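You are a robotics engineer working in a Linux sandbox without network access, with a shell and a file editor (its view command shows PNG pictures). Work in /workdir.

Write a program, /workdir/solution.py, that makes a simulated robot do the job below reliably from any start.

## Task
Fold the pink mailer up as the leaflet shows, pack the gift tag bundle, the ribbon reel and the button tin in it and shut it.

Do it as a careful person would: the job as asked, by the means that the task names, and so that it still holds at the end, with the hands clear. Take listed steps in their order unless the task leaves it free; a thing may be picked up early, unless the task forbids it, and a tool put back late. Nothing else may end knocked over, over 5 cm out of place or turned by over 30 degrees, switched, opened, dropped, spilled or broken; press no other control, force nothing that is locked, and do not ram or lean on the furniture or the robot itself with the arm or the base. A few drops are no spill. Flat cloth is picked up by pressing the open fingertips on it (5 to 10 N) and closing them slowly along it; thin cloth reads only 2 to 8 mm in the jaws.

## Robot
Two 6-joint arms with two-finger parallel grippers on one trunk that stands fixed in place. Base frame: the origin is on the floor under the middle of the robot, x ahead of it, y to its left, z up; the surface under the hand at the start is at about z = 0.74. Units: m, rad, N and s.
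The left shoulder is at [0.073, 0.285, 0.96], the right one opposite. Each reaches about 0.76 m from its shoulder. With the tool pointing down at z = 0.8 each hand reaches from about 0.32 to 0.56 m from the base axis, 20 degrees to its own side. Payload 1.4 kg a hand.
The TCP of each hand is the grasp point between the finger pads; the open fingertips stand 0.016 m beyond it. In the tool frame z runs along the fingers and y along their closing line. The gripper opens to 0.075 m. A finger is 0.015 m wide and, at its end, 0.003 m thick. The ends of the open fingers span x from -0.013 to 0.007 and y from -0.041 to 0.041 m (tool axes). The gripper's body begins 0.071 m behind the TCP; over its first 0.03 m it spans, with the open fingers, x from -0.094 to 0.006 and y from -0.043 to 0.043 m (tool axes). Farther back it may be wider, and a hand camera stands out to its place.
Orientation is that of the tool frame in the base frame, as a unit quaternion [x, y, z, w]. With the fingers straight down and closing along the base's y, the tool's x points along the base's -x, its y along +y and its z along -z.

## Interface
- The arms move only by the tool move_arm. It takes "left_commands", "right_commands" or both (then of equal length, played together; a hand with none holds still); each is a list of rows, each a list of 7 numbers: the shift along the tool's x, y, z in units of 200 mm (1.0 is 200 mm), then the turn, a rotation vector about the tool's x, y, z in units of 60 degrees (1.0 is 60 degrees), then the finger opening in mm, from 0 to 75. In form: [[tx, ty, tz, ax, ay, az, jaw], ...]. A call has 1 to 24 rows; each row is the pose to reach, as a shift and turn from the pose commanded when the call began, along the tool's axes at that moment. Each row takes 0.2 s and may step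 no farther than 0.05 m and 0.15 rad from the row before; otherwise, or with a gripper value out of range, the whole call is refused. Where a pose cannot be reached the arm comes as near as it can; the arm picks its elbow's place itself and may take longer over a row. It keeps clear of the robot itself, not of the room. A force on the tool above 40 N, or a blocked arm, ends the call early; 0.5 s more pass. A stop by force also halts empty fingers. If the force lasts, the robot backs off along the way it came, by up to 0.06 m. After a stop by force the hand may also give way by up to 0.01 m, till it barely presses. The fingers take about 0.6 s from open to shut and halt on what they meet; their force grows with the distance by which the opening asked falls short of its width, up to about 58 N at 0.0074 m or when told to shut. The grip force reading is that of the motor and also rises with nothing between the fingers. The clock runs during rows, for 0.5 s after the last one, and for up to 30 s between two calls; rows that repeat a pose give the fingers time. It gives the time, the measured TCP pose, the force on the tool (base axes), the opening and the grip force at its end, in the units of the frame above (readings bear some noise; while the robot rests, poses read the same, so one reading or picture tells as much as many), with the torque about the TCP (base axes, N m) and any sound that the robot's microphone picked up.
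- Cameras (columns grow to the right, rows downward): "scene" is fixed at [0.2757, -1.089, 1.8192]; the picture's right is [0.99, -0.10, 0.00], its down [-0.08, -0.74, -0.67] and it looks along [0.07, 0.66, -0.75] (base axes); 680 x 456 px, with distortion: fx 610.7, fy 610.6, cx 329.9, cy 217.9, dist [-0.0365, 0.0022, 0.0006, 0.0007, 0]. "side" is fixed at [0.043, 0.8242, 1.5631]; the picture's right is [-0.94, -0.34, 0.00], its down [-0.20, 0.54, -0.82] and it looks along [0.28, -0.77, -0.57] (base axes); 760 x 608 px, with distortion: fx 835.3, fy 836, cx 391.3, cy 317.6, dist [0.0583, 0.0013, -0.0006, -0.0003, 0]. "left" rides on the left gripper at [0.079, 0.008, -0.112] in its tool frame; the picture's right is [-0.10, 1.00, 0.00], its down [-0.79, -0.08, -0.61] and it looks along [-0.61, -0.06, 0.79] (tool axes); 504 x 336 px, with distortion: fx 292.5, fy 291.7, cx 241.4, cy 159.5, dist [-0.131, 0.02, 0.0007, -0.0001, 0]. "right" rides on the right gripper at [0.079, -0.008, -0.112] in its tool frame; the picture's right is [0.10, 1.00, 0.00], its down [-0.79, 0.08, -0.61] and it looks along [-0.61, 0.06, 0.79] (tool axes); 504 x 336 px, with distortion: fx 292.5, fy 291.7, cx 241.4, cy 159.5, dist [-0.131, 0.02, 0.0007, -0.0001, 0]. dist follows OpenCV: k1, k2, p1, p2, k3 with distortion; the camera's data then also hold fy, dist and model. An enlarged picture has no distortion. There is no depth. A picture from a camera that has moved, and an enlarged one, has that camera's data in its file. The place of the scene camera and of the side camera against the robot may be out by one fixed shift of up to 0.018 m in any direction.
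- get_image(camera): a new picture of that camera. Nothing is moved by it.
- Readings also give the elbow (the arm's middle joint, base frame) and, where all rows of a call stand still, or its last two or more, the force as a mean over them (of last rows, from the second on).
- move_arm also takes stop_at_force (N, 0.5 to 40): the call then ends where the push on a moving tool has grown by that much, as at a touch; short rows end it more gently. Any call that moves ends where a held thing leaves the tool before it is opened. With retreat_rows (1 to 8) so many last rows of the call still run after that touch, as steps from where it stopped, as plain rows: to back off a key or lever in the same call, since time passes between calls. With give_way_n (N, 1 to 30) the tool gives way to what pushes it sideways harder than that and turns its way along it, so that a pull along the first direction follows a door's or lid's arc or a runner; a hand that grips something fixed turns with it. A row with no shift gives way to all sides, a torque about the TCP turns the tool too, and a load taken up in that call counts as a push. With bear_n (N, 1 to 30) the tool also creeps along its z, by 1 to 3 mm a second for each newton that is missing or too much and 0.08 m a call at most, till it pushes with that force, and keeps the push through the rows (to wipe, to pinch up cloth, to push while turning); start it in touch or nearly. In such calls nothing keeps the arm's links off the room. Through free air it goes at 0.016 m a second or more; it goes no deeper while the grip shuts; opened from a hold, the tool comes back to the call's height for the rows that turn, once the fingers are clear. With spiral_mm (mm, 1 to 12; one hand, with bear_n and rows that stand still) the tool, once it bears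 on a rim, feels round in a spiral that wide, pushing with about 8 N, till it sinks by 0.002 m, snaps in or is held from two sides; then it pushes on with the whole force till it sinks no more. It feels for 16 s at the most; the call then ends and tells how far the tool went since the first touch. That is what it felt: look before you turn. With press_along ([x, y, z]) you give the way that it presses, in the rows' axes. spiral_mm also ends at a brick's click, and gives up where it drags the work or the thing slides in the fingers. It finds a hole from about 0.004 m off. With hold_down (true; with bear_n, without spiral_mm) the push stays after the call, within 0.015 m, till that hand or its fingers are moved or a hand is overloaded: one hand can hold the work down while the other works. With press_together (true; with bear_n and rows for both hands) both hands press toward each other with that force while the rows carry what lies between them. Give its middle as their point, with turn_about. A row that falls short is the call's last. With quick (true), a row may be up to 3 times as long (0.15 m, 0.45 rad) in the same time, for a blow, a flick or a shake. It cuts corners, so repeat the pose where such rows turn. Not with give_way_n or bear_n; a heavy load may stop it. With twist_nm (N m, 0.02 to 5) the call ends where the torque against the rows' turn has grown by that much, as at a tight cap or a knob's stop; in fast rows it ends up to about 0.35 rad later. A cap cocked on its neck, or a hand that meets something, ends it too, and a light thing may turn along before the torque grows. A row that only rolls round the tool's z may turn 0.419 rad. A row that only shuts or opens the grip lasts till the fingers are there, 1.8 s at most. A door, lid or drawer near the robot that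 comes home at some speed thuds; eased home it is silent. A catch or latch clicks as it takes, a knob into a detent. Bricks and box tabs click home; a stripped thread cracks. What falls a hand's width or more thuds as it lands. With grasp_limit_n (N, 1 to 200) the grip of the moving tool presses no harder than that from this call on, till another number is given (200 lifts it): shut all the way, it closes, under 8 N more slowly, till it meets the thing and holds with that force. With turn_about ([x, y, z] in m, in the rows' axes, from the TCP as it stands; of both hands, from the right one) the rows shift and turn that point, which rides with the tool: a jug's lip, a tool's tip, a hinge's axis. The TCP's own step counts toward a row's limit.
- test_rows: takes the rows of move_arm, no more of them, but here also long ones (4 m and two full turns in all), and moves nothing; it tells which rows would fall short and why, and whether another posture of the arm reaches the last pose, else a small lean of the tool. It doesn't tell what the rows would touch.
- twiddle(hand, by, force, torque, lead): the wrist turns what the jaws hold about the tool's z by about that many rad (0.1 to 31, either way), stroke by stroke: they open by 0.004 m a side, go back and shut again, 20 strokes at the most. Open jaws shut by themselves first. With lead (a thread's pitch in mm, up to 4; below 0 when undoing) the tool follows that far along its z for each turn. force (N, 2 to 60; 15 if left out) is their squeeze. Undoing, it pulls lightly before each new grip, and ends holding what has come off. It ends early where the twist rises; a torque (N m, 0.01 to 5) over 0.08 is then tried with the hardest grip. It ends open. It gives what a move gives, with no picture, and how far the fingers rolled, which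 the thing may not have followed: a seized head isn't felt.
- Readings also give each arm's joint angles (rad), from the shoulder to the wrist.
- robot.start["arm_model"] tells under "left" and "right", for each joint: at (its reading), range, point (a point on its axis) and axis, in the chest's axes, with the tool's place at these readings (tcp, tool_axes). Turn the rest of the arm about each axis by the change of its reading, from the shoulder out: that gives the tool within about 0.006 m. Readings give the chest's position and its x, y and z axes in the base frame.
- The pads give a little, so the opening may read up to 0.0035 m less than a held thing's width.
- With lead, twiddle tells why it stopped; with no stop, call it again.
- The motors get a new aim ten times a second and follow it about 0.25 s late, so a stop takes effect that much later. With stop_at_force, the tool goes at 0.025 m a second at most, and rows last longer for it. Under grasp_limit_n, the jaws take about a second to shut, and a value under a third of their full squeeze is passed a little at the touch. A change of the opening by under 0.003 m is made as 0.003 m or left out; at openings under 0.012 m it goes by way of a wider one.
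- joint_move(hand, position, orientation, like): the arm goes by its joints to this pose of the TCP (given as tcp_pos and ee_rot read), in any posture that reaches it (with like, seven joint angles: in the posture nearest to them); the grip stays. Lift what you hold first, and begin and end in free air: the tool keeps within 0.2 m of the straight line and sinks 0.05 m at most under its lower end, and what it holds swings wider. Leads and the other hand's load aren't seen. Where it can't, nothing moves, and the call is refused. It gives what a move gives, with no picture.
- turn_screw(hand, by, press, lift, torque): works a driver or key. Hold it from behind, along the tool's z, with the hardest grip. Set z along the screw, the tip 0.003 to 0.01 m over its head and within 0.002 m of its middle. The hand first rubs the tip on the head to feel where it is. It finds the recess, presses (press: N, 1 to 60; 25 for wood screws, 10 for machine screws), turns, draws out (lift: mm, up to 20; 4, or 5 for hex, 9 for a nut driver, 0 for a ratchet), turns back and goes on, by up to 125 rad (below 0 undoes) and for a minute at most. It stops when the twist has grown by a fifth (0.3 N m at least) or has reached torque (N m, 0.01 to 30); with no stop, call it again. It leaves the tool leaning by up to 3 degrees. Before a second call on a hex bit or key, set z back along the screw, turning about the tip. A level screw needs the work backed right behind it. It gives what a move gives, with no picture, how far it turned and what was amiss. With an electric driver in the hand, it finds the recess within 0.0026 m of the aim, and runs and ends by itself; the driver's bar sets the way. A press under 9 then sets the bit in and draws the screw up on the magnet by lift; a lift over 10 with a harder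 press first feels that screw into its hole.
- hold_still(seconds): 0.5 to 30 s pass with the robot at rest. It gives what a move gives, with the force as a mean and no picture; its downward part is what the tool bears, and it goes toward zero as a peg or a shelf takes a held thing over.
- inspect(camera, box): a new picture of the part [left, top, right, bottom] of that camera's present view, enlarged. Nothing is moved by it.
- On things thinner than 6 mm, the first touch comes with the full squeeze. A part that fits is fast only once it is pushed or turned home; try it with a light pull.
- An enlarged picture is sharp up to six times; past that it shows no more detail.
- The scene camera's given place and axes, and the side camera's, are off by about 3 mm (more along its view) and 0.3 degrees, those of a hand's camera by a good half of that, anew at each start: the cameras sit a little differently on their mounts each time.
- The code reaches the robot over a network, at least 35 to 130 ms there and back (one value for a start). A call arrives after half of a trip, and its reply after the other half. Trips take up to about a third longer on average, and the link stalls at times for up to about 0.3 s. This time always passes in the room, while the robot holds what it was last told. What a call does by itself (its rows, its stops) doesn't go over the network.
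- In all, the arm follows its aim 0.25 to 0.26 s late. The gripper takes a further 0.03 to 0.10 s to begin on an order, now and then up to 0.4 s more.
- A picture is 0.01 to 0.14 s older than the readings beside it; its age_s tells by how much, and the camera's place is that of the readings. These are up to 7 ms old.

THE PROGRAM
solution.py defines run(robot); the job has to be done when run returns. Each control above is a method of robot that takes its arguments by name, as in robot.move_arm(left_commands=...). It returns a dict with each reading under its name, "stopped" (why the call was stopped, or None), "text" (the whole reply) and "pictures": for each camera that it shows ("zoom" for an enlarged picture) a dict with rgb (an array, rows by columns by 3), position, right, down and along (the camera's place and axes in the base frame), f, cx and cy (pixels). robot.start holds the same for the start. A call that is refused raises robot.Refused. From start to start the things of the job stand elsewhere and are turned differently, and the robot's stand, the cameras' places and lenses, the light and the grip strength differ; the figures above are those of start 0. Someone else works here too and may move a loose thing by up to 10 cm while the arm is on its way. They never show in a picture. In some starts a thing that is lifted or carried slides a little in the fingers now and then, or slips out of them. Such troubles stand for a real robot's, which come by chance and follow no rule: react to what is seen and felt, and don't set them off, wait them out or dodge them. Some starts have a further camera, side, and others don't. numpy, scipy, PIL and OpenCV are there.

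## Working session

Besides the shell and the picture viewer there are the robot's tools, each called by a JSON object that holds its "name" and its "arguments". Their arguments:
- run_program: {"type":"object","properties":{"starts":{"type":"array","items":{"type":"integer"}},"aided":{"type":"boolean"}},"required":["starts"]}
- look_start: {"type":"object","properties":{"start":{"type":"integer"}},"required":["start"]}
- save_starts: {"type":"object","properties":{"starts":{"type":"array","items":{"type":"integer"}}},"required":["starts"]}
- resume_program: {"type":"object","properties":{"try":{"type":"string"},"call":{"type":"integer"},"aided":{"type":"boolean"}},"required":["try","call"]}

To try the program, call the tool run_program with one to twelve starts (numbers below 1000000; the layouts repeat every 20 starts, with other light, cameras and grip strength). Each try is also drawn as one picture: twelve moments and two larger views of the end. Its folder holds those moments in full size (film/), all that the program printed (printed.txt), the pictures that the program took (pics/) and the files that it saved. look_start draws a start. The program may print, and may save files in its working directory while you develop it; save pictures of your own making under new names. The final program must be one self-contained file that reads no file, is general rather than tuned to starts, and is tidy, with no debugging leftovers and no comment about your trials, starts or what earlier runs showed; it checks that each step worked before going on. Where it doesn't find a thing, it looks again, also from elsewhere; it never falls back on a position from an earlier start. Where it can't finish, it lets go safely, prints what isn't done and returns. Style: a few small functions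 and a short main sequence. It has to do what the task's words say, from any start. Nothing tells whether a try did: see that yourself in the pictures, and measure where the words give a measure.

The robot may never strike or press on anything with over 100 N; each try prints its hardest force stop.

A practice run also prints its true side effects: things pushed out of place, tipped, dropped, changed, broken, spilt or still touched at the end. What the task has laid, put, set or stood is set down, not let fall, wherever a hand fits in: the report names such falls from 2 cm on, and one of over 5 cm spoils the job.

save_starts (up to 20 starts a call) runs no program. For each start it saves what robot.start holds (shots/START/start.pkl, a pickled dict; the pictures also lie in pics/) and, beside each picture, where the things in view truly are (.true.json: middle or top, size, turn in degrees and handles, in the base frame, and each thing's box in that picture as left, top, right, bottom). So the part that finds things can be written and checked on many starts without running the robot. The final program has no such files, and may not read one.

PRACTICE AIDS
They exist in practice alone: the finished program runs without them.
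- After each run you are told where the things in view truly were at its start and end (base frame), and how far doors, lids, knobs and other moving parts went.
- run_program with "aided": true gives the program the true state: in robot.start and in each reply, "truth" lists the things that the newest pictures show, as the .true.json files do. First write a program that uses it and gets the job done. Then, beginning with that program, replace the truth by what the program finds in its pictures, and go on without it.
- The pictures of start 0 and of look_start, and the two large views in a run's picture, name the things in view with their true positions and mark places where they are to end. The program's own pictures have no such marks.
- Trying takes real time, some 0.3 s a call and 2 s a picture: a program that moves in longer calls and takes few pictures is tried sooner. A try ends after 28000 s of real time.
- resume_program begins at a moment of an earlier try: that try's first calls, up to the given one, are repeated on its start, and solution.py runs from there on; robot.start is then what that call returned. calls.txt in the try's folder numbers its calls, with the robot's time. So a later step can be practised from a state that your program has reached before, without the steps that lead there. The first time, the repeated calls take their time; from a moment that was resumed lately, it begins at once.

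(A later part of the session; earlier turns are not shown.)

```bash
cd /workdir/dev; cat job.py
```

```text
def turned(arm, yaw=0, ahead=0, inward=0):
    """Fingers down, the wide side turned by yaw from ahead to the other arm, then pointing ahead and to the other arm."""
    return rot(-Y, ahead) @ rot(X, -arm.sign * inward) @ rot(Z, -arm.sign * yaw) @ DOWN


def polar(r, deg):
    return r * np.array([np.cos(np.radians(deg)), np.sin(np.radians(deg))])


def lifted(T, z):
    return pose(z * Z) @ T


class Bench:
    """The mailer's place and folds, and the basic moves on it. Places are in mm in the mailer's frame, v toward the arm's own side."""

    def __init__(self, robot):
        self.rig = Rig(robot)
        self.eyes = Eyes(self.rig)
        self.left, self.right = self.rig.arms
        self.angles, self.seen = dict.fromkeys(PANELS, 0.0), dict.fromkeys(PANELS, 0.0)
        self.free = [name for name in PANELS if not name.startswith(('base', 'top'))]
        self.holder = None

    def at(self, arm, p, yaw=0, ahead=0, inward=0, finger=0):
        """The tool pose that has the fingertips' middle, or a point so many mm along the jaws from it, at p."""
        mirror = np.array([1, arm.sign, 1]) / 1000
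        return self.B @ pose(mirror * p, turned(arm, yaw, ahead, inward)) @ pose(-mirror * Y * finger)

    def spot(self, arm, panel, p, **angles):
        """Where a place on the flat blank comes to lie, and the way its panel faces."""
        mirror = np.array([1, arm.sign, 1]) / 1000
        T = frames({**self.angles, **angles})[panel]
        return app(T, mirror * p) / mirror, self.B[:3, :3] @ T[:3, 2]

    def grip(self, arm, panel, p, way, face, **angles):
        """The tool pose with the fingers along a panel's two faces, their tips at its flat place p and pointing this way."""
        z = np.r_[polar(1, way) * [1, arm.sign], 0]
        y = -face * arm.sign * Z
        return self.B @ frames({**self.angles, **angles})[panel] @ pose(np.array([p[0], p[1] * arm.sign, 1.5]) / 1000, np.c_[np.cross(y, z), y, z])

    def on_front(self, arm, **angles):
        return self.grip(arm, 'front', (-76, 42), -38, -1, **angles)

    def wrench(self, T, force, p):
        """The load at the fingertips of the pose T when the tool pushes with force (mailer's axes) through the point p."""
        F = self.B[:3, :3] @ force
        return np.r_[F, np.cross(app(self.B, np.divide(p, 1000)) - T[:3, 3], F)]

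    def other(self, arm):
        return self.left if arm is self.right else self.right

    def stand_by(self, *arms, off=205):
        """Takes free hands beside the mailer, where their cameras see it."""
        poses = {a: self.at(a, (-20, off, 125), 65, 5, 28) for a in arms}
        self.rig.move({a: pose(X * (np.clip(T[0, 3], 0.3, 0.47) - T[0, 3])) @ T for a, T in poses.items()}, jaw={a: 60 for a in arms}, free=True)

    def step_aside(self, *arms, jaw=70):
        self.rig.move({a: pose([0.29, 0.3 * a.sign, 0.95], DOWN) for a in arms}, jaw={a: jaw for a in arms}, free=True, wait=1)

    def look(self, **loose):
        """Measures the mailer's place and folds; loose tells by how many degrees a hinge may have moved."""
        self.follow()
        self.B, self.angles = self.eyes.measure(self.B, self.angles, self.seen, {**dict.fromkeys(self.free, 2), **loose})
        self.seen = dict(self.angles)
        if self.holder:
            self.held = inv(self.B) @ self.holder.tip()

    def back_off(self, arm):
        """Takes all load off a hand, opens it a little and lifts it, away from the trunk."""
        with suppress(Halted):
            self.rig.move({arm: arm.tip()})
        with suppress(Halted):
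            self.rig.jaws(arm, max(arm.width + 8, 20), grasp_limit_n=200)
        for z in (0.02, 0.06):
            with suppress(Halted):
                self.rig.move({arm: pose([0.03 * (arm.goal[0, 3] < 0.26), 0, z * (arm.goal[2, 3] + z < 0.97)]) @ arm.goal}, step=0.04)

    def recover(self):
        """After a move that was cut short, both hands back off and stand by."""
        self.holder = None
        for arm in self.rig.arms:
            self.back_off(arm)
        self.stand_by(*self.rig.arms)
        for arm in self.rig.arms:
            self.rig.anchor(arm)

    def until(self, done, act, trouble, aim={}, tries=3):
        """Acts until the result is there. After a move that was cut short, it looks how far the folds got toward their aim."""
        for _ in range(tries):
            if done():
                return
            try:
                act()
            except Halted:
                self.recover()
                self.angles.update(aim)
                self.look(**dict.fromkeys(aim, 20))
        if trouble and not done():
            raise Failed(trouble)

    def follow(self):
        """Notes how the mailer has moved with the hand that holds it."""
        if self.holder:
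            T = self.holder.tip()
            R = rot(Z, heading(T @ inv(self.held)))
            self.B = pose(np.r_[(T[:3, 3] - R @ self.held[:3, 3])[:2], TABLE], R)

    def pinch(self, arm, grip, hinges):
        """Takes a panel by its faces. grip gives the pose that holds it, the pose to shut from, the way out and the opening."""
        for _ in range(3):
            T, around, out, width = grip()
            self.rig.move({arm: [pose(out * d) @ around for d in (0.085, 0.045)]}, jaw={arm: width}, free=True)
            self.rig.move({arm: around}, step=0.012)
            self.rig.move({arm: T}, jaw={arm: 0}, step=0.003, wait=3, grasp_limit_n=200)
            if 1 < arm.width < 5:
                return
            self.release(arm, out)
            self.stand_by(arm)
            self.look(**hinges)
        raise Failed('the fingers do not get hold of the card')

    def release(self, arm, out):
        self.rig.move({arm: arm.goal}, jaw={arm: 22}, wait=1)
        self.rig.move({arm: [pose(out * d) @ arm.goal for d in (0.04, 0.08)]}, step=0.02)

    def slide(self, arm, B):
        """Slides the mailer over the table by a pinched wall."""
        self.rig.move({arm: [T @ inv(self.B) @ arm.goal for T in divide(self.B, [B], 0.02, 0.1)]})
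        self.B = B

    def hold(self, arm, forward=0, turn=0):
        """Has this hand hold the mailer by its front wall, turned so before the robot, and the other stand by."""
        if self.holder is not arm:
            if heading(self.B) * arm.sign < -25:
                self.hold(self.other(arm))
            self.let_go()
            self.look(front=8, back=8)
            self.pinch(arm, lambda: (self.on_front(arm), self.on_front(arm), Z, 26), {'front': 15})
            self.angles['front'] = 90
            self.rig.move({arm: self.on_front(arm)})
        elif abs(heading(self.B) - turn) < 8:
            return
        self.slide(arm, pose([self.station + forward, 0, TABLE], rot(Z, turn)))
        self.rig.move({arm: arm.goal}, push={arm: -3 * Z})
        self.holder, self.held = arm, inv(self.B) @ arm.goal
        self.stand_by(self.other(arm))
        self.look(back=8)

    def let_go(self):
        if self.holder:
            self.follow()
            arm, self.holder = self.holder, None
            self.release(arm, unit(Z - arm.goal[:3, 2]))
            self.stand_by(arm)

    def stroke(self, arm, path, forces=None, **options):
        """Pushes along a path with these forces while the hand that holds the mailer bears the opposite load."""
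        paths, pushes = {arm: list(path)}, {arm: [np.zeros(3)] * len(path) if forces is None else list(forces)}
        if self.holder:
            T = self.holder.goal
            paths[self.holder] = [T] * len(path)
            pushes[self.holder] = [np.r_[-F - 3 * Z, -np.cross(P[:3, 3] - T[:3, 3], F) * Z] for P, F in zip(path, pushes[arm])]
        self.rig.move(paths, push=pushes, **options)


class Walls(Bench):
    """From the flat blank to upright front and back walls."""

    def drag(self, target):
        """Slides the flat blank over the table under two fingertips."""
        def spots(T, z):
            return {a: easy(a, app(T, [0.03, 0.125 * a.sign, z]), -65 * a.sign, 4) for a in rig.arms}

        def under_tips():
            left, right = (a.tip()[:3, 3] for a in rig.arms)
            v = unit((left - right) * [1, 1, 0])
            return pose(np.r_[(left + right)[:2] / 2, TABLE], np.c_[np.cross(v, Z), v, Z])
        rig = self.rig
        press = {a: -4 * Z for a in rig.arms}
        rig.move(spots(self.B, 0.05), jaw={a: 0 for a in rig.arms}, free=True)
        self.look()
        rig.move(spots(self.B, 0.03))
        rig.move(spots(self.B, 0.003), step=0.01)
        rig.move(spots(self.B, 0.003), push=press)
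        aim, held = self.B, inv(under_tips()) @ self.B
        for _ in range(3):
            if max(np.divide(gap(self.B, target), (0.005, 0.04))) > 1:
                steps = divide(aim, [target @ inv(self.B) @ aim], 0.015, 0.1)
                paths = {a: [spots(T, 0.003)[a] for T in steps] for a in rig.arms}
                rig.move(paths, push={a: press[a] + 1.5 * unit((paths[a][-1] - a.goal)[:3, 3] + 1e-6) for a in rig.arms})
                aim, self.B = steps[-1], under_tips() @ held
        rig.move({a: [lifted(a.tip(), z) for z in (0.005, 0.07)] for a in rig.arms}, jaw={a: 40 for a in rig.arms})
        self.stand_by(*rig.arms)
        self.look()

    def lay(self, turn):
        """Has the flat blank lie before the robot, turned so, and short of the leaflet. The fingertips creep on the card, so they aim past the place."""
        def placed():
            off = (self.B - target)[:2, 3]
            return abs(off[1]) < 0.025 and -0.012 - 0.008 * (target[0, 3] > 0.35) < off[0] < 0.012 and abs(heading(self.B) - turn) < 5.5

        def drag():
            self.drag(pose([target[0, 3] + 0.008, -0.12 * self.B[1, 3], TABLE], rot(Z, turn + 0.15 * (turn - heading(self.B)))))
        reach = max((np.array(panel[3]) @ rot(Z, turn)[0, :2]).max() for panel in PANELS.values()) / 1000
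        target = pose([min(self.foot - reach - 0.016, self.station + 0.005), 0, TABLE], rot(Z, turn))
        try:
            self.until(placed, drag, 'the blank does not slide into place', tries=4)
        except Failed:
            if gap(self.B, target)[0] > 0.04:
                raise

    def flip_front(self):
        """Starts the first fold: one fingertip presses on the base, the other takes the front wall's edge and swings it up."""
        def place(z, tilt, width=72):
            return self.at(arm, (-39, v, z), 90, -tilt, 0, width / 2)

        def press(T):
            return self.wrench(T, -17 * Z, (-39, v * arm.sign, 0))
        rig, (arm, v) = self.rig, (self.left, -27) if self.askew else (self.right, 45)
        self.lay(self.askew - 3)
        if self.askew:
            self.step_aside(self.right)
        rig.move({arm: [place(80, -4), place(30, -4)]}, jaw={arm: 72}, free=True)
        self.look()
        rig.move({arm: [place(30, -4), place(16, -4)]})
        rig.settle([arm])
        rig.move({arm: place(2, -4)}, step=0.006)
        rig.move({arm: arm.goal}, push={arm: press(arm.goal)})
        rig.jaws(arm, 0, grasp_limit_n=9)
        path = [place(2, tilt, 62) for tilt in (-2, *range(0, 31, 3))]
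        rig.move({arm: path}, push={arm: [press(T) for T in path]}, wait=2, grasp_limit_n=13)
        rig.jaws(arm, arm.width + 8, 1)
        rig.move({arm: [arm.goal, arm.goal @ pose([0, 0, -0.03]), place(80, 15, 66)]}, step=0.02, grasp_limit_n=200)
        self.stand_by(arm)
        self.angles['front'] = max(self.angles['front'], 10)
        self.look(front=10)

    def raise_base(self, top=75):
        """Starts the back crease: with the back wall pinned, the base is swung up by the front wall's raised edge."""
        def place(u, z):
            return self.at(arm, (u, 25, z), 90, np.interp(app(self.B, [u / 1000, -0.025, 0])[0], (0.165, 0.21, 0.27), (-17, -6, 10)), 30)

        def pin(z):
            return self.at(other, (90, 40, z), 90, np.interp(self.B[0, 3] + z / 2000, (0.42, 0.52), (0, 20)), 30)

        def behind(back, front=27):
            edge = np.array([51.3, 1.5]) + polar(102.6, 180 - back) + polar(53.4, 180 - back - front) + polar(4.5, 270 - back - front)
            return place(*(edge - polar(12, 180 - max(back + front, 73))))
        rig, (other, arm) = self.rig, self.rig.arms
        self.lay(self.askew - 3)
        rig.move({other: [pin(100), pin(35)]}, jaw={other: 0}, free=True)
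        rig.move({other: pin(5)}, step=0.006)
        rig.move({other: pin(5)}, push={other: -15 * Z})
        rig.move({arm: [place(-120, 80), place(-116, 25)]}, jaw={arm: 0}, free=True)
        rig.move({arm: place(-113, 3.5)}, step=0.008)
        angles = np.linspace(0, top, 11)
        arc = [behind(a) for a in angles]
        rig.move({arm: arc}, push={arm: [self.B[:3, 0] * f for f in np.interp(angles, (0, 15, 75), (1, 2, 3))]}, step=0.01, wait=8)
        rig.move({arm: [pose(self.B[:3, 0] * -0.012) @ T for T in arc[:3:-1]] + [self.at(arm, (-75, 70, 150), 90, 5, 35)]}, step=0.02)
        rig.move({other: [pin(z) for z in (5, 20, 120)]}, step=0.02)
        self.angles.update(back=38, base=38)
        self.stand_by(other, arm)
        self.look(base=20, back=20, front=8)

    def bend(self, arm, pose_at, start, top, brace):
        """Turns a pinched wall from start to top and back to its new rest; the base bears on the table at brace."""
        def load(a, rest):
            moment = 0.0075 * max(0, min(a - rest, 0.32 * a + 10))
            return self.wrench(pose_at(a), -moment / 0.103 * Z, brace) + self.wrench(pose_at(a), -1.5 * Z, np.multiply(brace, [-1, 1, 1]))
        up, down = np.linspace(start, top, 12)[1:], np.linspace(top, 90, 6)[1:]
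        loads = [load(a, 20) for a in up]
        self.rig.move({arm: [pose_at(a) for a in up]}, push={arm: loads}, wait=10)
        with suppress(Halted):
            self.rig.move({arm: arm.goal}, push={arm: loads[-1] - np.r_[3 * Z, 0, 0, 0]})
        self.rig.robot.hold_still(seconds=15)
        self.rig.move({arm: [pose_at(a) for a in down]}, push={arm: [load(a, 90) for a in down]})

    def fold_front(self):
        """Takes the front wall while the base stands up, lays the base down and folds the wall well past upright."""
        def grip():
            rest = self.angles['front']
            front = max(rest, 78 - self.angles['base'])
            T, mid = self.on_front(arm, front=front), self.on_front(arm, front=(front + 3 * rest) / 4)
            return T, pose(mid[:3, 3], T[:3, :3]), unit(Z - 0.45 * self.B[:3, 0]), 26 + (front - rest) / 2
        arm = self.right
        self.pinch(arm, grip, {'base': 15, 'back': 15, 'front': 15})
        base, start = self.angles['base'], self.B
        front, path = max(self.angles['front'], 78 - base), []
        for s in np.linspace(0, 1, 8)[1:]:
            self.B = blend(start, pose([min(self.station - 0.03, self.foot - 0.195), 0.01, TABLE], rot(Z, -22)), s ** 2)
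            path.append(self.on_front(arm, front=front + s * (90 - front), base=(1 - s) * base))
        self.rig.move({arm: path}, step=0.02)
        self.angles.update({'base': 0, 'front': 90, 'back': 32, 'front earL': -26, 'front earR': -26})
< truncated lines 297-311 >
...         return T, pose(mid[:3, 3], T[:3, :3]), unit(-mid[:3, 2] + 0.15 * Z), 28
        arm = self.left
        self.pinch(arm, grip, {'back': 15, 'back earL': 15})
        self.let_go()
        self.bend(arm, pose_at, self.angles['back'], 158, (-51, 90, 0))
        self.release(arm, -arm.goal[:3, 2])
        self.angles.update({'front': 90, 'back': 87, 'back earL': -10, 'back earR': -20})
        self.stand_by(arm)
        self.look(back=10, front=8, **{'back earL': 10, 'back earR': 10})

    def fold_walls(self):
        def past(hinge, angle):
            return lambda: self.angles[hinge] > angle
        self.until(past('front', 9), self.flip_front, 'the front wall does not come off the table', {'front': 20}, 6)
        self.until(past('back', 15), self.raise_base, 'the back crease does not give', {'back': 38, 'base': 38})
        self.until(past('front', 65), self.fold_front, 'the front wall does not stay up', {'front': 88, 'back': 30, 'base': 0})
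        self.until(past('back', 65), self.fold_back, 'the back wall does not stay up', {'back': 87, 'back earL': -10})


class Tray(Walls):
    """The ears and the double side walls."""

    # The inner fingertip's v and z, the tool's lean inward and ahead, the opening, and the push inward and down.
    LIFT = np.array([(186, 30, 45, 14, 0, 0.5, -1), (170, 56, 43, 16, 10, 0.8, -0.8)])
    OVER = np.array([(136, 83, 40, 20, 35, 1, -0.3), (110, 90, 37, 24, 48, 1.3, 0), (88, 90, 35, 28, 55, 2, 0.3), (73, 85, 34, 30, 55, 2.3, 1.8),
                     (61, 72, 33, 30, 55, 1, 2), (58, 49, 28, 30, 52, 0, 2.5), (55, 30, 12, 30, 46, 0, 2.5)])
    TUCK = np.array([(55, 13, -3, 30, 41, 0, 2), (64, 10, -3, 30, 32, 0, 0), (75, 10, 1, 30, 20, 0, -0.5), (84.7, 11, 4, 30, 10, 0, -0.5)])

    def fold_ear(self, arm, wall, top=162):
        def behind(angle, out=0, up=0):
            p, way = self.spot(arm, ear, (62 if wall == 'back' else -62, 123 + out, -4), **{ear: angle})
            return self.at(arm, p + up * Z, -62, np.interp(angle, (0, 90, 155), (np.interp(self.foot, (0.56, 0.62), (-2, -14)), 18, 35) if wall == 'back' else (30, 12, -10)), 31), way
        rig, ear = self.rig, wall + ' ear' + arm.tag
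        rest = self.angles[ear]
        self.follow()
        rig.move({arm: self.at(arm, (-25, 190, 95), -62, 12, 31)}, jaw={arm: 0}, free=True)
        rig.move({arm: [behind(rest - 18, *more)[0] for more in ((45, 45), (20, 15), (0, 0))]}, step=0.02)
        angles = (*np.arange(rest, top, 9), top)
        path, ways = zip(*[behind(a) for a in angles])
        self.stroke(arm, path, [w * np.interp(a - rest, (0, 20, 150), (0, 0.3, 0.7)) for a, w in zip(angles, ways)], step=0.006)
        self.follow()
        arm.goal = behind(top)[0]
        rig.settle([arm], 0.002)
        rig.robot.hold_still(seconds=3)
        self.stroke(arm, [behind(a)[0] for a in (135, 115, 95, 78)] + [behind(60, 25, 25)[0]], step=0.012)
        self.angles[ear] = 88

    def fold_ears(self):
        def fold():
            self.hold(other)
            for wall in ('front', 'back'):
                if self.angles[wall + ' ear' + arm.tag] < 65:
                    self.fold_ear(arm, wall)
            self.rig.move({arm: self.at(arm, (-20, 195, 110), -40, 10, 31)}, free=True)
            self.stand_by(arm)
            self.look(back=12, **dict.fromkeys(ears, 25))
        for arm, other in (self.rig.arms, self.rig.arms[::-1]):
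            ears = ['front ear' + arm.tag, 'back ear' + arm.tag]
            self.until(lambda: min(self.angles[e] for e in ears) >= 65, fold, 'an ear does not stay in', dict.fromkeys(ears, 88))

    def right_back(self, arm):
        """Pushes the back wall upright by the lid's wing."""
        def behind(back, out=0):
            return self.at(arm, self.spot(arm, 'lid', (135, 100 + out, -5), back=back)[0], 0, np.interp(back, (50, 100), (0, 8)), 58)
        rest = self.angles['back']
        self.rig.move({arm: [behind(95, 85), behind(rest - 10, 55), behind(rest - 10)]}, jaw={arm: 0}, step=0.02)
        self.rig.move({arm: [behind(a) for a in np.linspace(rest, 97, 4)]}, step=0.01, wait=5)
        self.rig.move({arm: [behind(72), behind(72, 60), behind(100, 85)]}, step=0.02)
        self.angles['back'] = 86
        self.stand_by(arm)
        self.look(back=10)

    def roll(self, arm, keys):
        path = [self.at(arm, (np.interp(z, (13, 40), (-7, -14)), v, z), 0, ahead, inward, -width / 2) for v, z, inward, ahead, width, _, _ in keys]
        self.stroke(arm, path, [self.B[:3, :3] @ [0, -arm.sign * k[5], -k[6]] for k in keys], step=0.007, jaw={arm: [k[4] for k in keys]})

    def lock_tab(self, arm):
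        """Squeezes a rolled wall's two halves together and rubs the inner one down into its slot."""
        rig = self.rig
        self.roll(arm, self.TUCK)
        rig.move({arm: arm.goal}, jaw={arm: 0}, wait=2)
        if arm.width < 12:
            rig.move({arm: self.at(arm, (-7, 89.7, 9), 0, 30)}, wait=4, grasp_limit_n=6)
            rig.move({arm: arm.goal}, push={arm: -11 * Z}, wait=5)
            rig.move({arm: arm.goal})
        rig.move({arm: arm.goal}, jaw={arm: 24}, wait=1, grasp_limit_n=200)

    def get_under(self, arm):
        """Slips a fingertip under a flat side wall while the other hand tips the mailer up."""
        def tip(v, z, u=-28):
            return self.at(arm, (u, v, z), 0, 12, 45)
        rig, other, level = self.rig, self.holder, self.holder.goal
        tipped = [self.B @ frames({'base': a})['base'] @ inv(self.B) @ level for a in (7, 14, 21)]
        rig.move({other: tipped, arm: [tip(240, 70), tip(232, 25)]}, jaw={arm: 0}, step=0.02)
        rig.move({arm: [tip(222, 8), tip(190, 8)]}, step=0.008)
        rig.move({other: tipped[1::-1] + [level], arm: tip(187, 14, -15)}, push={other: -3 * Z}, step=0.008)

    def fold_side(self, arm):
        """Rolls a side wall up and over the ears and presses its tab home."""
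        rig, clicks, hinges = self.rig, self.rig.clicks, [name + arm.tag for name in ('outer', 'top', 'inner')]
        if self.angles['back'] < 83:
            self.right_back(arm)
        if self.angles[hinges[0]] < 25:
            self.get_under(arm)
            self.roll(arm, [*self.LIFT, *self.OVER])
        else:
            rig.move({arm: self.at(arm, (-14, 185, 105), 0, 20, 40)}, jaw={arm: 35}, free=True)
            self.roll(arm, [(150, 55, 40, 20, 35, 0, 0), (115, 70, 37, 24, 48, 1, 0), (85, 74, 35, 28, 55, 1.5, 0.5), *self.OVER[-3:]])
        for _ in range(3):
            if rig.clicks == clicks:
                self.lock_tab(arm)
        rig.move({arm: [lifted(arm.goal, z) for z in (0.05, 0.085)]}, step=0.02)
        self.angles.update(dict.fromkeys(hinges, 90 if rig.clicks > clicks else 55), back=90)
        self.angles.update({name + arm.tag: 90 for name in ('front ear', 'back ear')})
        if rig.clicks > clicks:
            self.seat_tab(arm)
        self.stand_by(arm)
        self.look(back=4, **dict(zip(hinges, (15, 10, 10))))

    def seat_tab(self, arm):
        def over(z):
            return self.at(arm, (0, 85.5, z), 80, 14, 22)
        rig = self.rig
        self.follow()
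        rig.move({arm: [over(95), over(72)]}, jaw={arm: 0}, free=True)
        rig.settle([arm])
        rig.move({arm: over(59)}, step=0.005)
        rig.move({arm: over(57)}, push={arm: -12 * Z}, wait=3)
        rig.move({arm: [over(z) for z in (57, 70, 110)]}, step=0.02)

    def fold_sides(self):
        def fold():
            self.hold(other)
            self.fold_side(arm)
        for arm, other in (self.rig.arms[::-1], self.rig.arms):
            clicks, parts = self.rig.clicks, [name + arm.tag for name in ('outer', 'top', 'inner', 'front ear', 'back ear')]
            self.until(lambda: self.rig.clicks > clicks and self.angles[parts[0]] > 75, fold,
                       'the %s side wall does not lock' % arm.side, dict.fromkeys(parts[:3], 75))
            self.angles.update(dict.fromkeys(parts, 90))
            self.free = [name for name in self.free if name not in parts]


class Lid(Tray):
    """The wings, the tuck flap and the lid."""

    def start_wing(self, arm, top=104):
        def pose_at(angle):
            return self.grip(arm, wing, (160, 106), -130, 1, **{wing: angle})

        def grip():
            T = pose_at(self.angles[wing])
            return T, T, -T[:3, 2], 26
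        wing = 'wing' + arm.tag
        self.pinch(arm, grip, {wing: 20, 'lid': 6})
        self.rig.move({arm: [pose_at(a) for a in np.linspace(self.angles[wing], top, 9)[1:]]}, wait=4)
        self.rig.move({arm: [pose_at(a) for a in (80, 0.55 * top)]})
        self.release(arm, -arm.goal[:3, 2])
        self.angles[wing] = 0.55 * top

    def fold_wing(self, arm, top=170):
        def behind(angle, out=0):
            p, way = self.spot(arm, wing, (153, 114 + out, -3.5), **{wing: angle, 'lid': self.angles['lid'] + np.interp(angle, (100, 150), (0, -5))})
            return self.at(arm, p, 70, np.interp(angle, (0, 90, 160), (-6, 20, 35)), 50), way
        rig, wing = self.rig, 'wing' + arm.tag
        if self.angles[wing] < 40:
            self.start_wing(arm)
        rest = self.angles[wing]
        self.follow()
        rig.move({arm: [behind(a, out)[0] for a, out in ((rest - 15, 55), (rest - 25, 25), (rest - 22, 0))]}, jaw={arm: 0}, step=0.02)
        angles = (*np.arange(rest, top, 9), top)
        path, ways = zip(*[behind(a) for a in angles])
        self.stroke(arm, path, [w * np.interp(a, (rest, 110, top), (0.5, 3, 4.5)) for a, w in zip(angles, ways)], step=0.006)
        rig.robot.hold_still(seconds=2)
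        self.stroke(arm, [behind(a)[0] for a in (135, 115, 95, 78)] + [behind(50, 35)[0]], step=0.012)
        self.angles[wing] = 96
        self.stand_by(arm)
        self.look(lid=4, **{wing: 10})

    def fold_wings(self):
        def fold():
            self.hold(other, 0.02)
            self.fold_wing(arm)
        for arm, other in (self.rig.arms, self.rig.arms[::-1]):
            wing = 'wing' + arm.tag
            for least, trouble in ((94, None), (90, 'a wing does not stay in')):
                self.until(lambda: self.angles[wing] > least, fold, trouble, {wing: 96}, 2)

    def start_flap(self, arm):
        def pose_at(lid, flap):
            return self.grip(arm, 'flap', (226, 40), -142, 1, lid=lid, flap=flap)

        def grip():
            T = pose_at(self.angles['lid'], self.angles['flap'])
            return T, T, unit(Z - T[:3, 2]), 26
        self.hold(self.other(arm), 0.02)
        self.rig.move({arm: self.at(arm, (10, 160, 200), 70, 10, 45)}, free=True)
        self.pinch(arm, grip, {'lid': 8, 'flap': 20})
        self.stroke(arm, [pose_at(-18 * s, 96 * s) for s in np.linspace(0, 1, 9)[1:]], [self.B[:3, 0] * f for f in np.linspace(1, 3, 8)], wait=10)
        self.stroke(arm, [pose_at(-9, 75), pose_at(0, 55)])
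        self.release(arm, -arm.goal[:3, 2])
        self.angles.update(lid=0, flap=50)

    def astride(self, arm, lid, flap, lean=0, r=36, lift=1, behind=0):
        """The pose and opening with one finger behind the lid and the other's tip on the flap's outside."""
        F = frames({**self.angles, 'lid': lid, 'flap': flap})
        R = F['lid'][:3, :3] @ rot(Y, lean)
        tip = app(F['flap'], np.array([204 + r, 25 * arm.sign, -lift]) / 1000)
        width = (app(inv(F['lid']), tip)[2] + behind / 1000) / R[:, 2].dot(F['lid'][:3, 2])
        return self.B @ pose(tip - R[:, 2] * width / 2, R @ rot(Y, 90) @ turned(arm, 90, 0, 30)), 1000 * width

    def fold_flap(self, arm):
        """Rolls the tuck flap in and keeps it so between the fingers."""
        self.follow()
        rest, lid = self.angles['flap'] + 4, self.angles['lid'] - 2
        T, width = self.astride(arm, lid, rest, 0, 39, 12, 6)
        self.rig.move({arm: [T @ pose([0, 0, -0.045]), T]}, jaw={arm: width + 4}, step=0.02)
        angles = np.linspace(rest, 132, 9)
        path, widths = zip(*[self.astride(arm, lid + np.interp(a, (rest, rest + 10, 90), (0, 5, 6)), a, 0, np.interp(a, (90, 120), (39, 36)),
                                          np.interp(a, (60, 110), (4, 1)), np.interp(a, (90, 120), (6, 1))) for a in angles])
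        self.stroke(arm, path, [-Z * np.interp(a, (rest, 95, 132), (1, 4, 3)) for a in angles], step=0.006, jaw={arm: widths})
        self.angles.update(lid=lid + 8, flap=126)

    def on_lid(self, arm, lid, ahead, width):
        """The pose with one fingertip on the lid and the other finger in front."""
        tip = self.spot(arm, 'lid', (170, 25, -1), lid=lid)[0]
        return self.at(arm, tip - rot(-Y, ahead) @ X * width / 2, 90, ahead, 30)

    def lower_lid(self, arm):
        """Swings the lid down between the fingers, lets the flap in behind the front wall and presses it home."""
        rig = self.rig
        path, widths = zip(*[self.astride(arm, a, 130, -7) for a in np.linspace(min(self.angles['lid'] + 6, 45), 52, 7)])
        rig.move({arm: list(path)}, jaw={arm: widths}, push={arm: [self.wrench(T, -2.5 * Z, (-51, 25 * arm.sign, 0)) for T in path]}, step=0.01, wait=3)
        self.angles.update(lid=50, flap=134)
        self.seen.update(lid=30, flap=134)
        self.look(lid=10, flap=8)
        if self.angles['lid'] > 41 and self.angles['flap'] > 110:
            keys = np.array([(54, 48, 31), (60, 38, 31), (72, 28, 33), (75, 14, 46), (83, 10, 58), (92, 10, 58)])
            rig.move({arm: [self.on_lid(arm, *k) for k in keys]}, jaw={arm: keys[:, 2]}, push={arm: -4.5 * Z}, step=0.005)
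            rig.move({arm: arm.goal}, push={arm: -12 * Z}, wait=4)
        else:
            rig.move({arm: arm.goal}, jaw={arm: 70}, wait=2)
        rig.move({arm: [arm.goal @ pose([0, 0, -d]) for d in (0, 0.015, 0.09)]}, step=0.015)

    def press_lid(self, arm):
        def over(z):
            return self.at(arm, (-32, 0, z), 90, 8, 20)
        self.rig.move({arm: [over(150), over(110)]}, jaw={arm: 0}, free=True)
        self.rig.move({arm: over(56)}, push={arm: -4 * Z}, step=0.008)
        self.rig.move({arm: over(56)}, push={arm: -16 * Z}, wait=5)
        self.rig.move({arm: [over(z) for z in (56, 70, 130)]}, step=0.02)

    def shut(self):
        def close():
            try:
                if self.angles['lid'] < 62:
                    self.fold_flap(arm)
                    self.let_go()
                    self.lower_lid(arm)
                else:
                    self.press_lid(arm)
                self.stand_by(arm, self.other(arm))
            except Halted:
                self.recover()
            self.angles.update(lid=75, flap=84)
            self.seen.update(lid=10, flap=84)
            self.look(lid=25, flap=10)
        arm = self.right
        self.until(lambda: self.angles['flap'] > 40, lambda: self.start_flap(arm), 'the tuck flap does not bend', {'flap': 50})
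        self.until(lambda: self.angles['lid'] > 87, close, None, tries=3)
        self.until(lambda: self.angles['lid'] > 83, close, 'the lid does not stay shut', tries=1)
```

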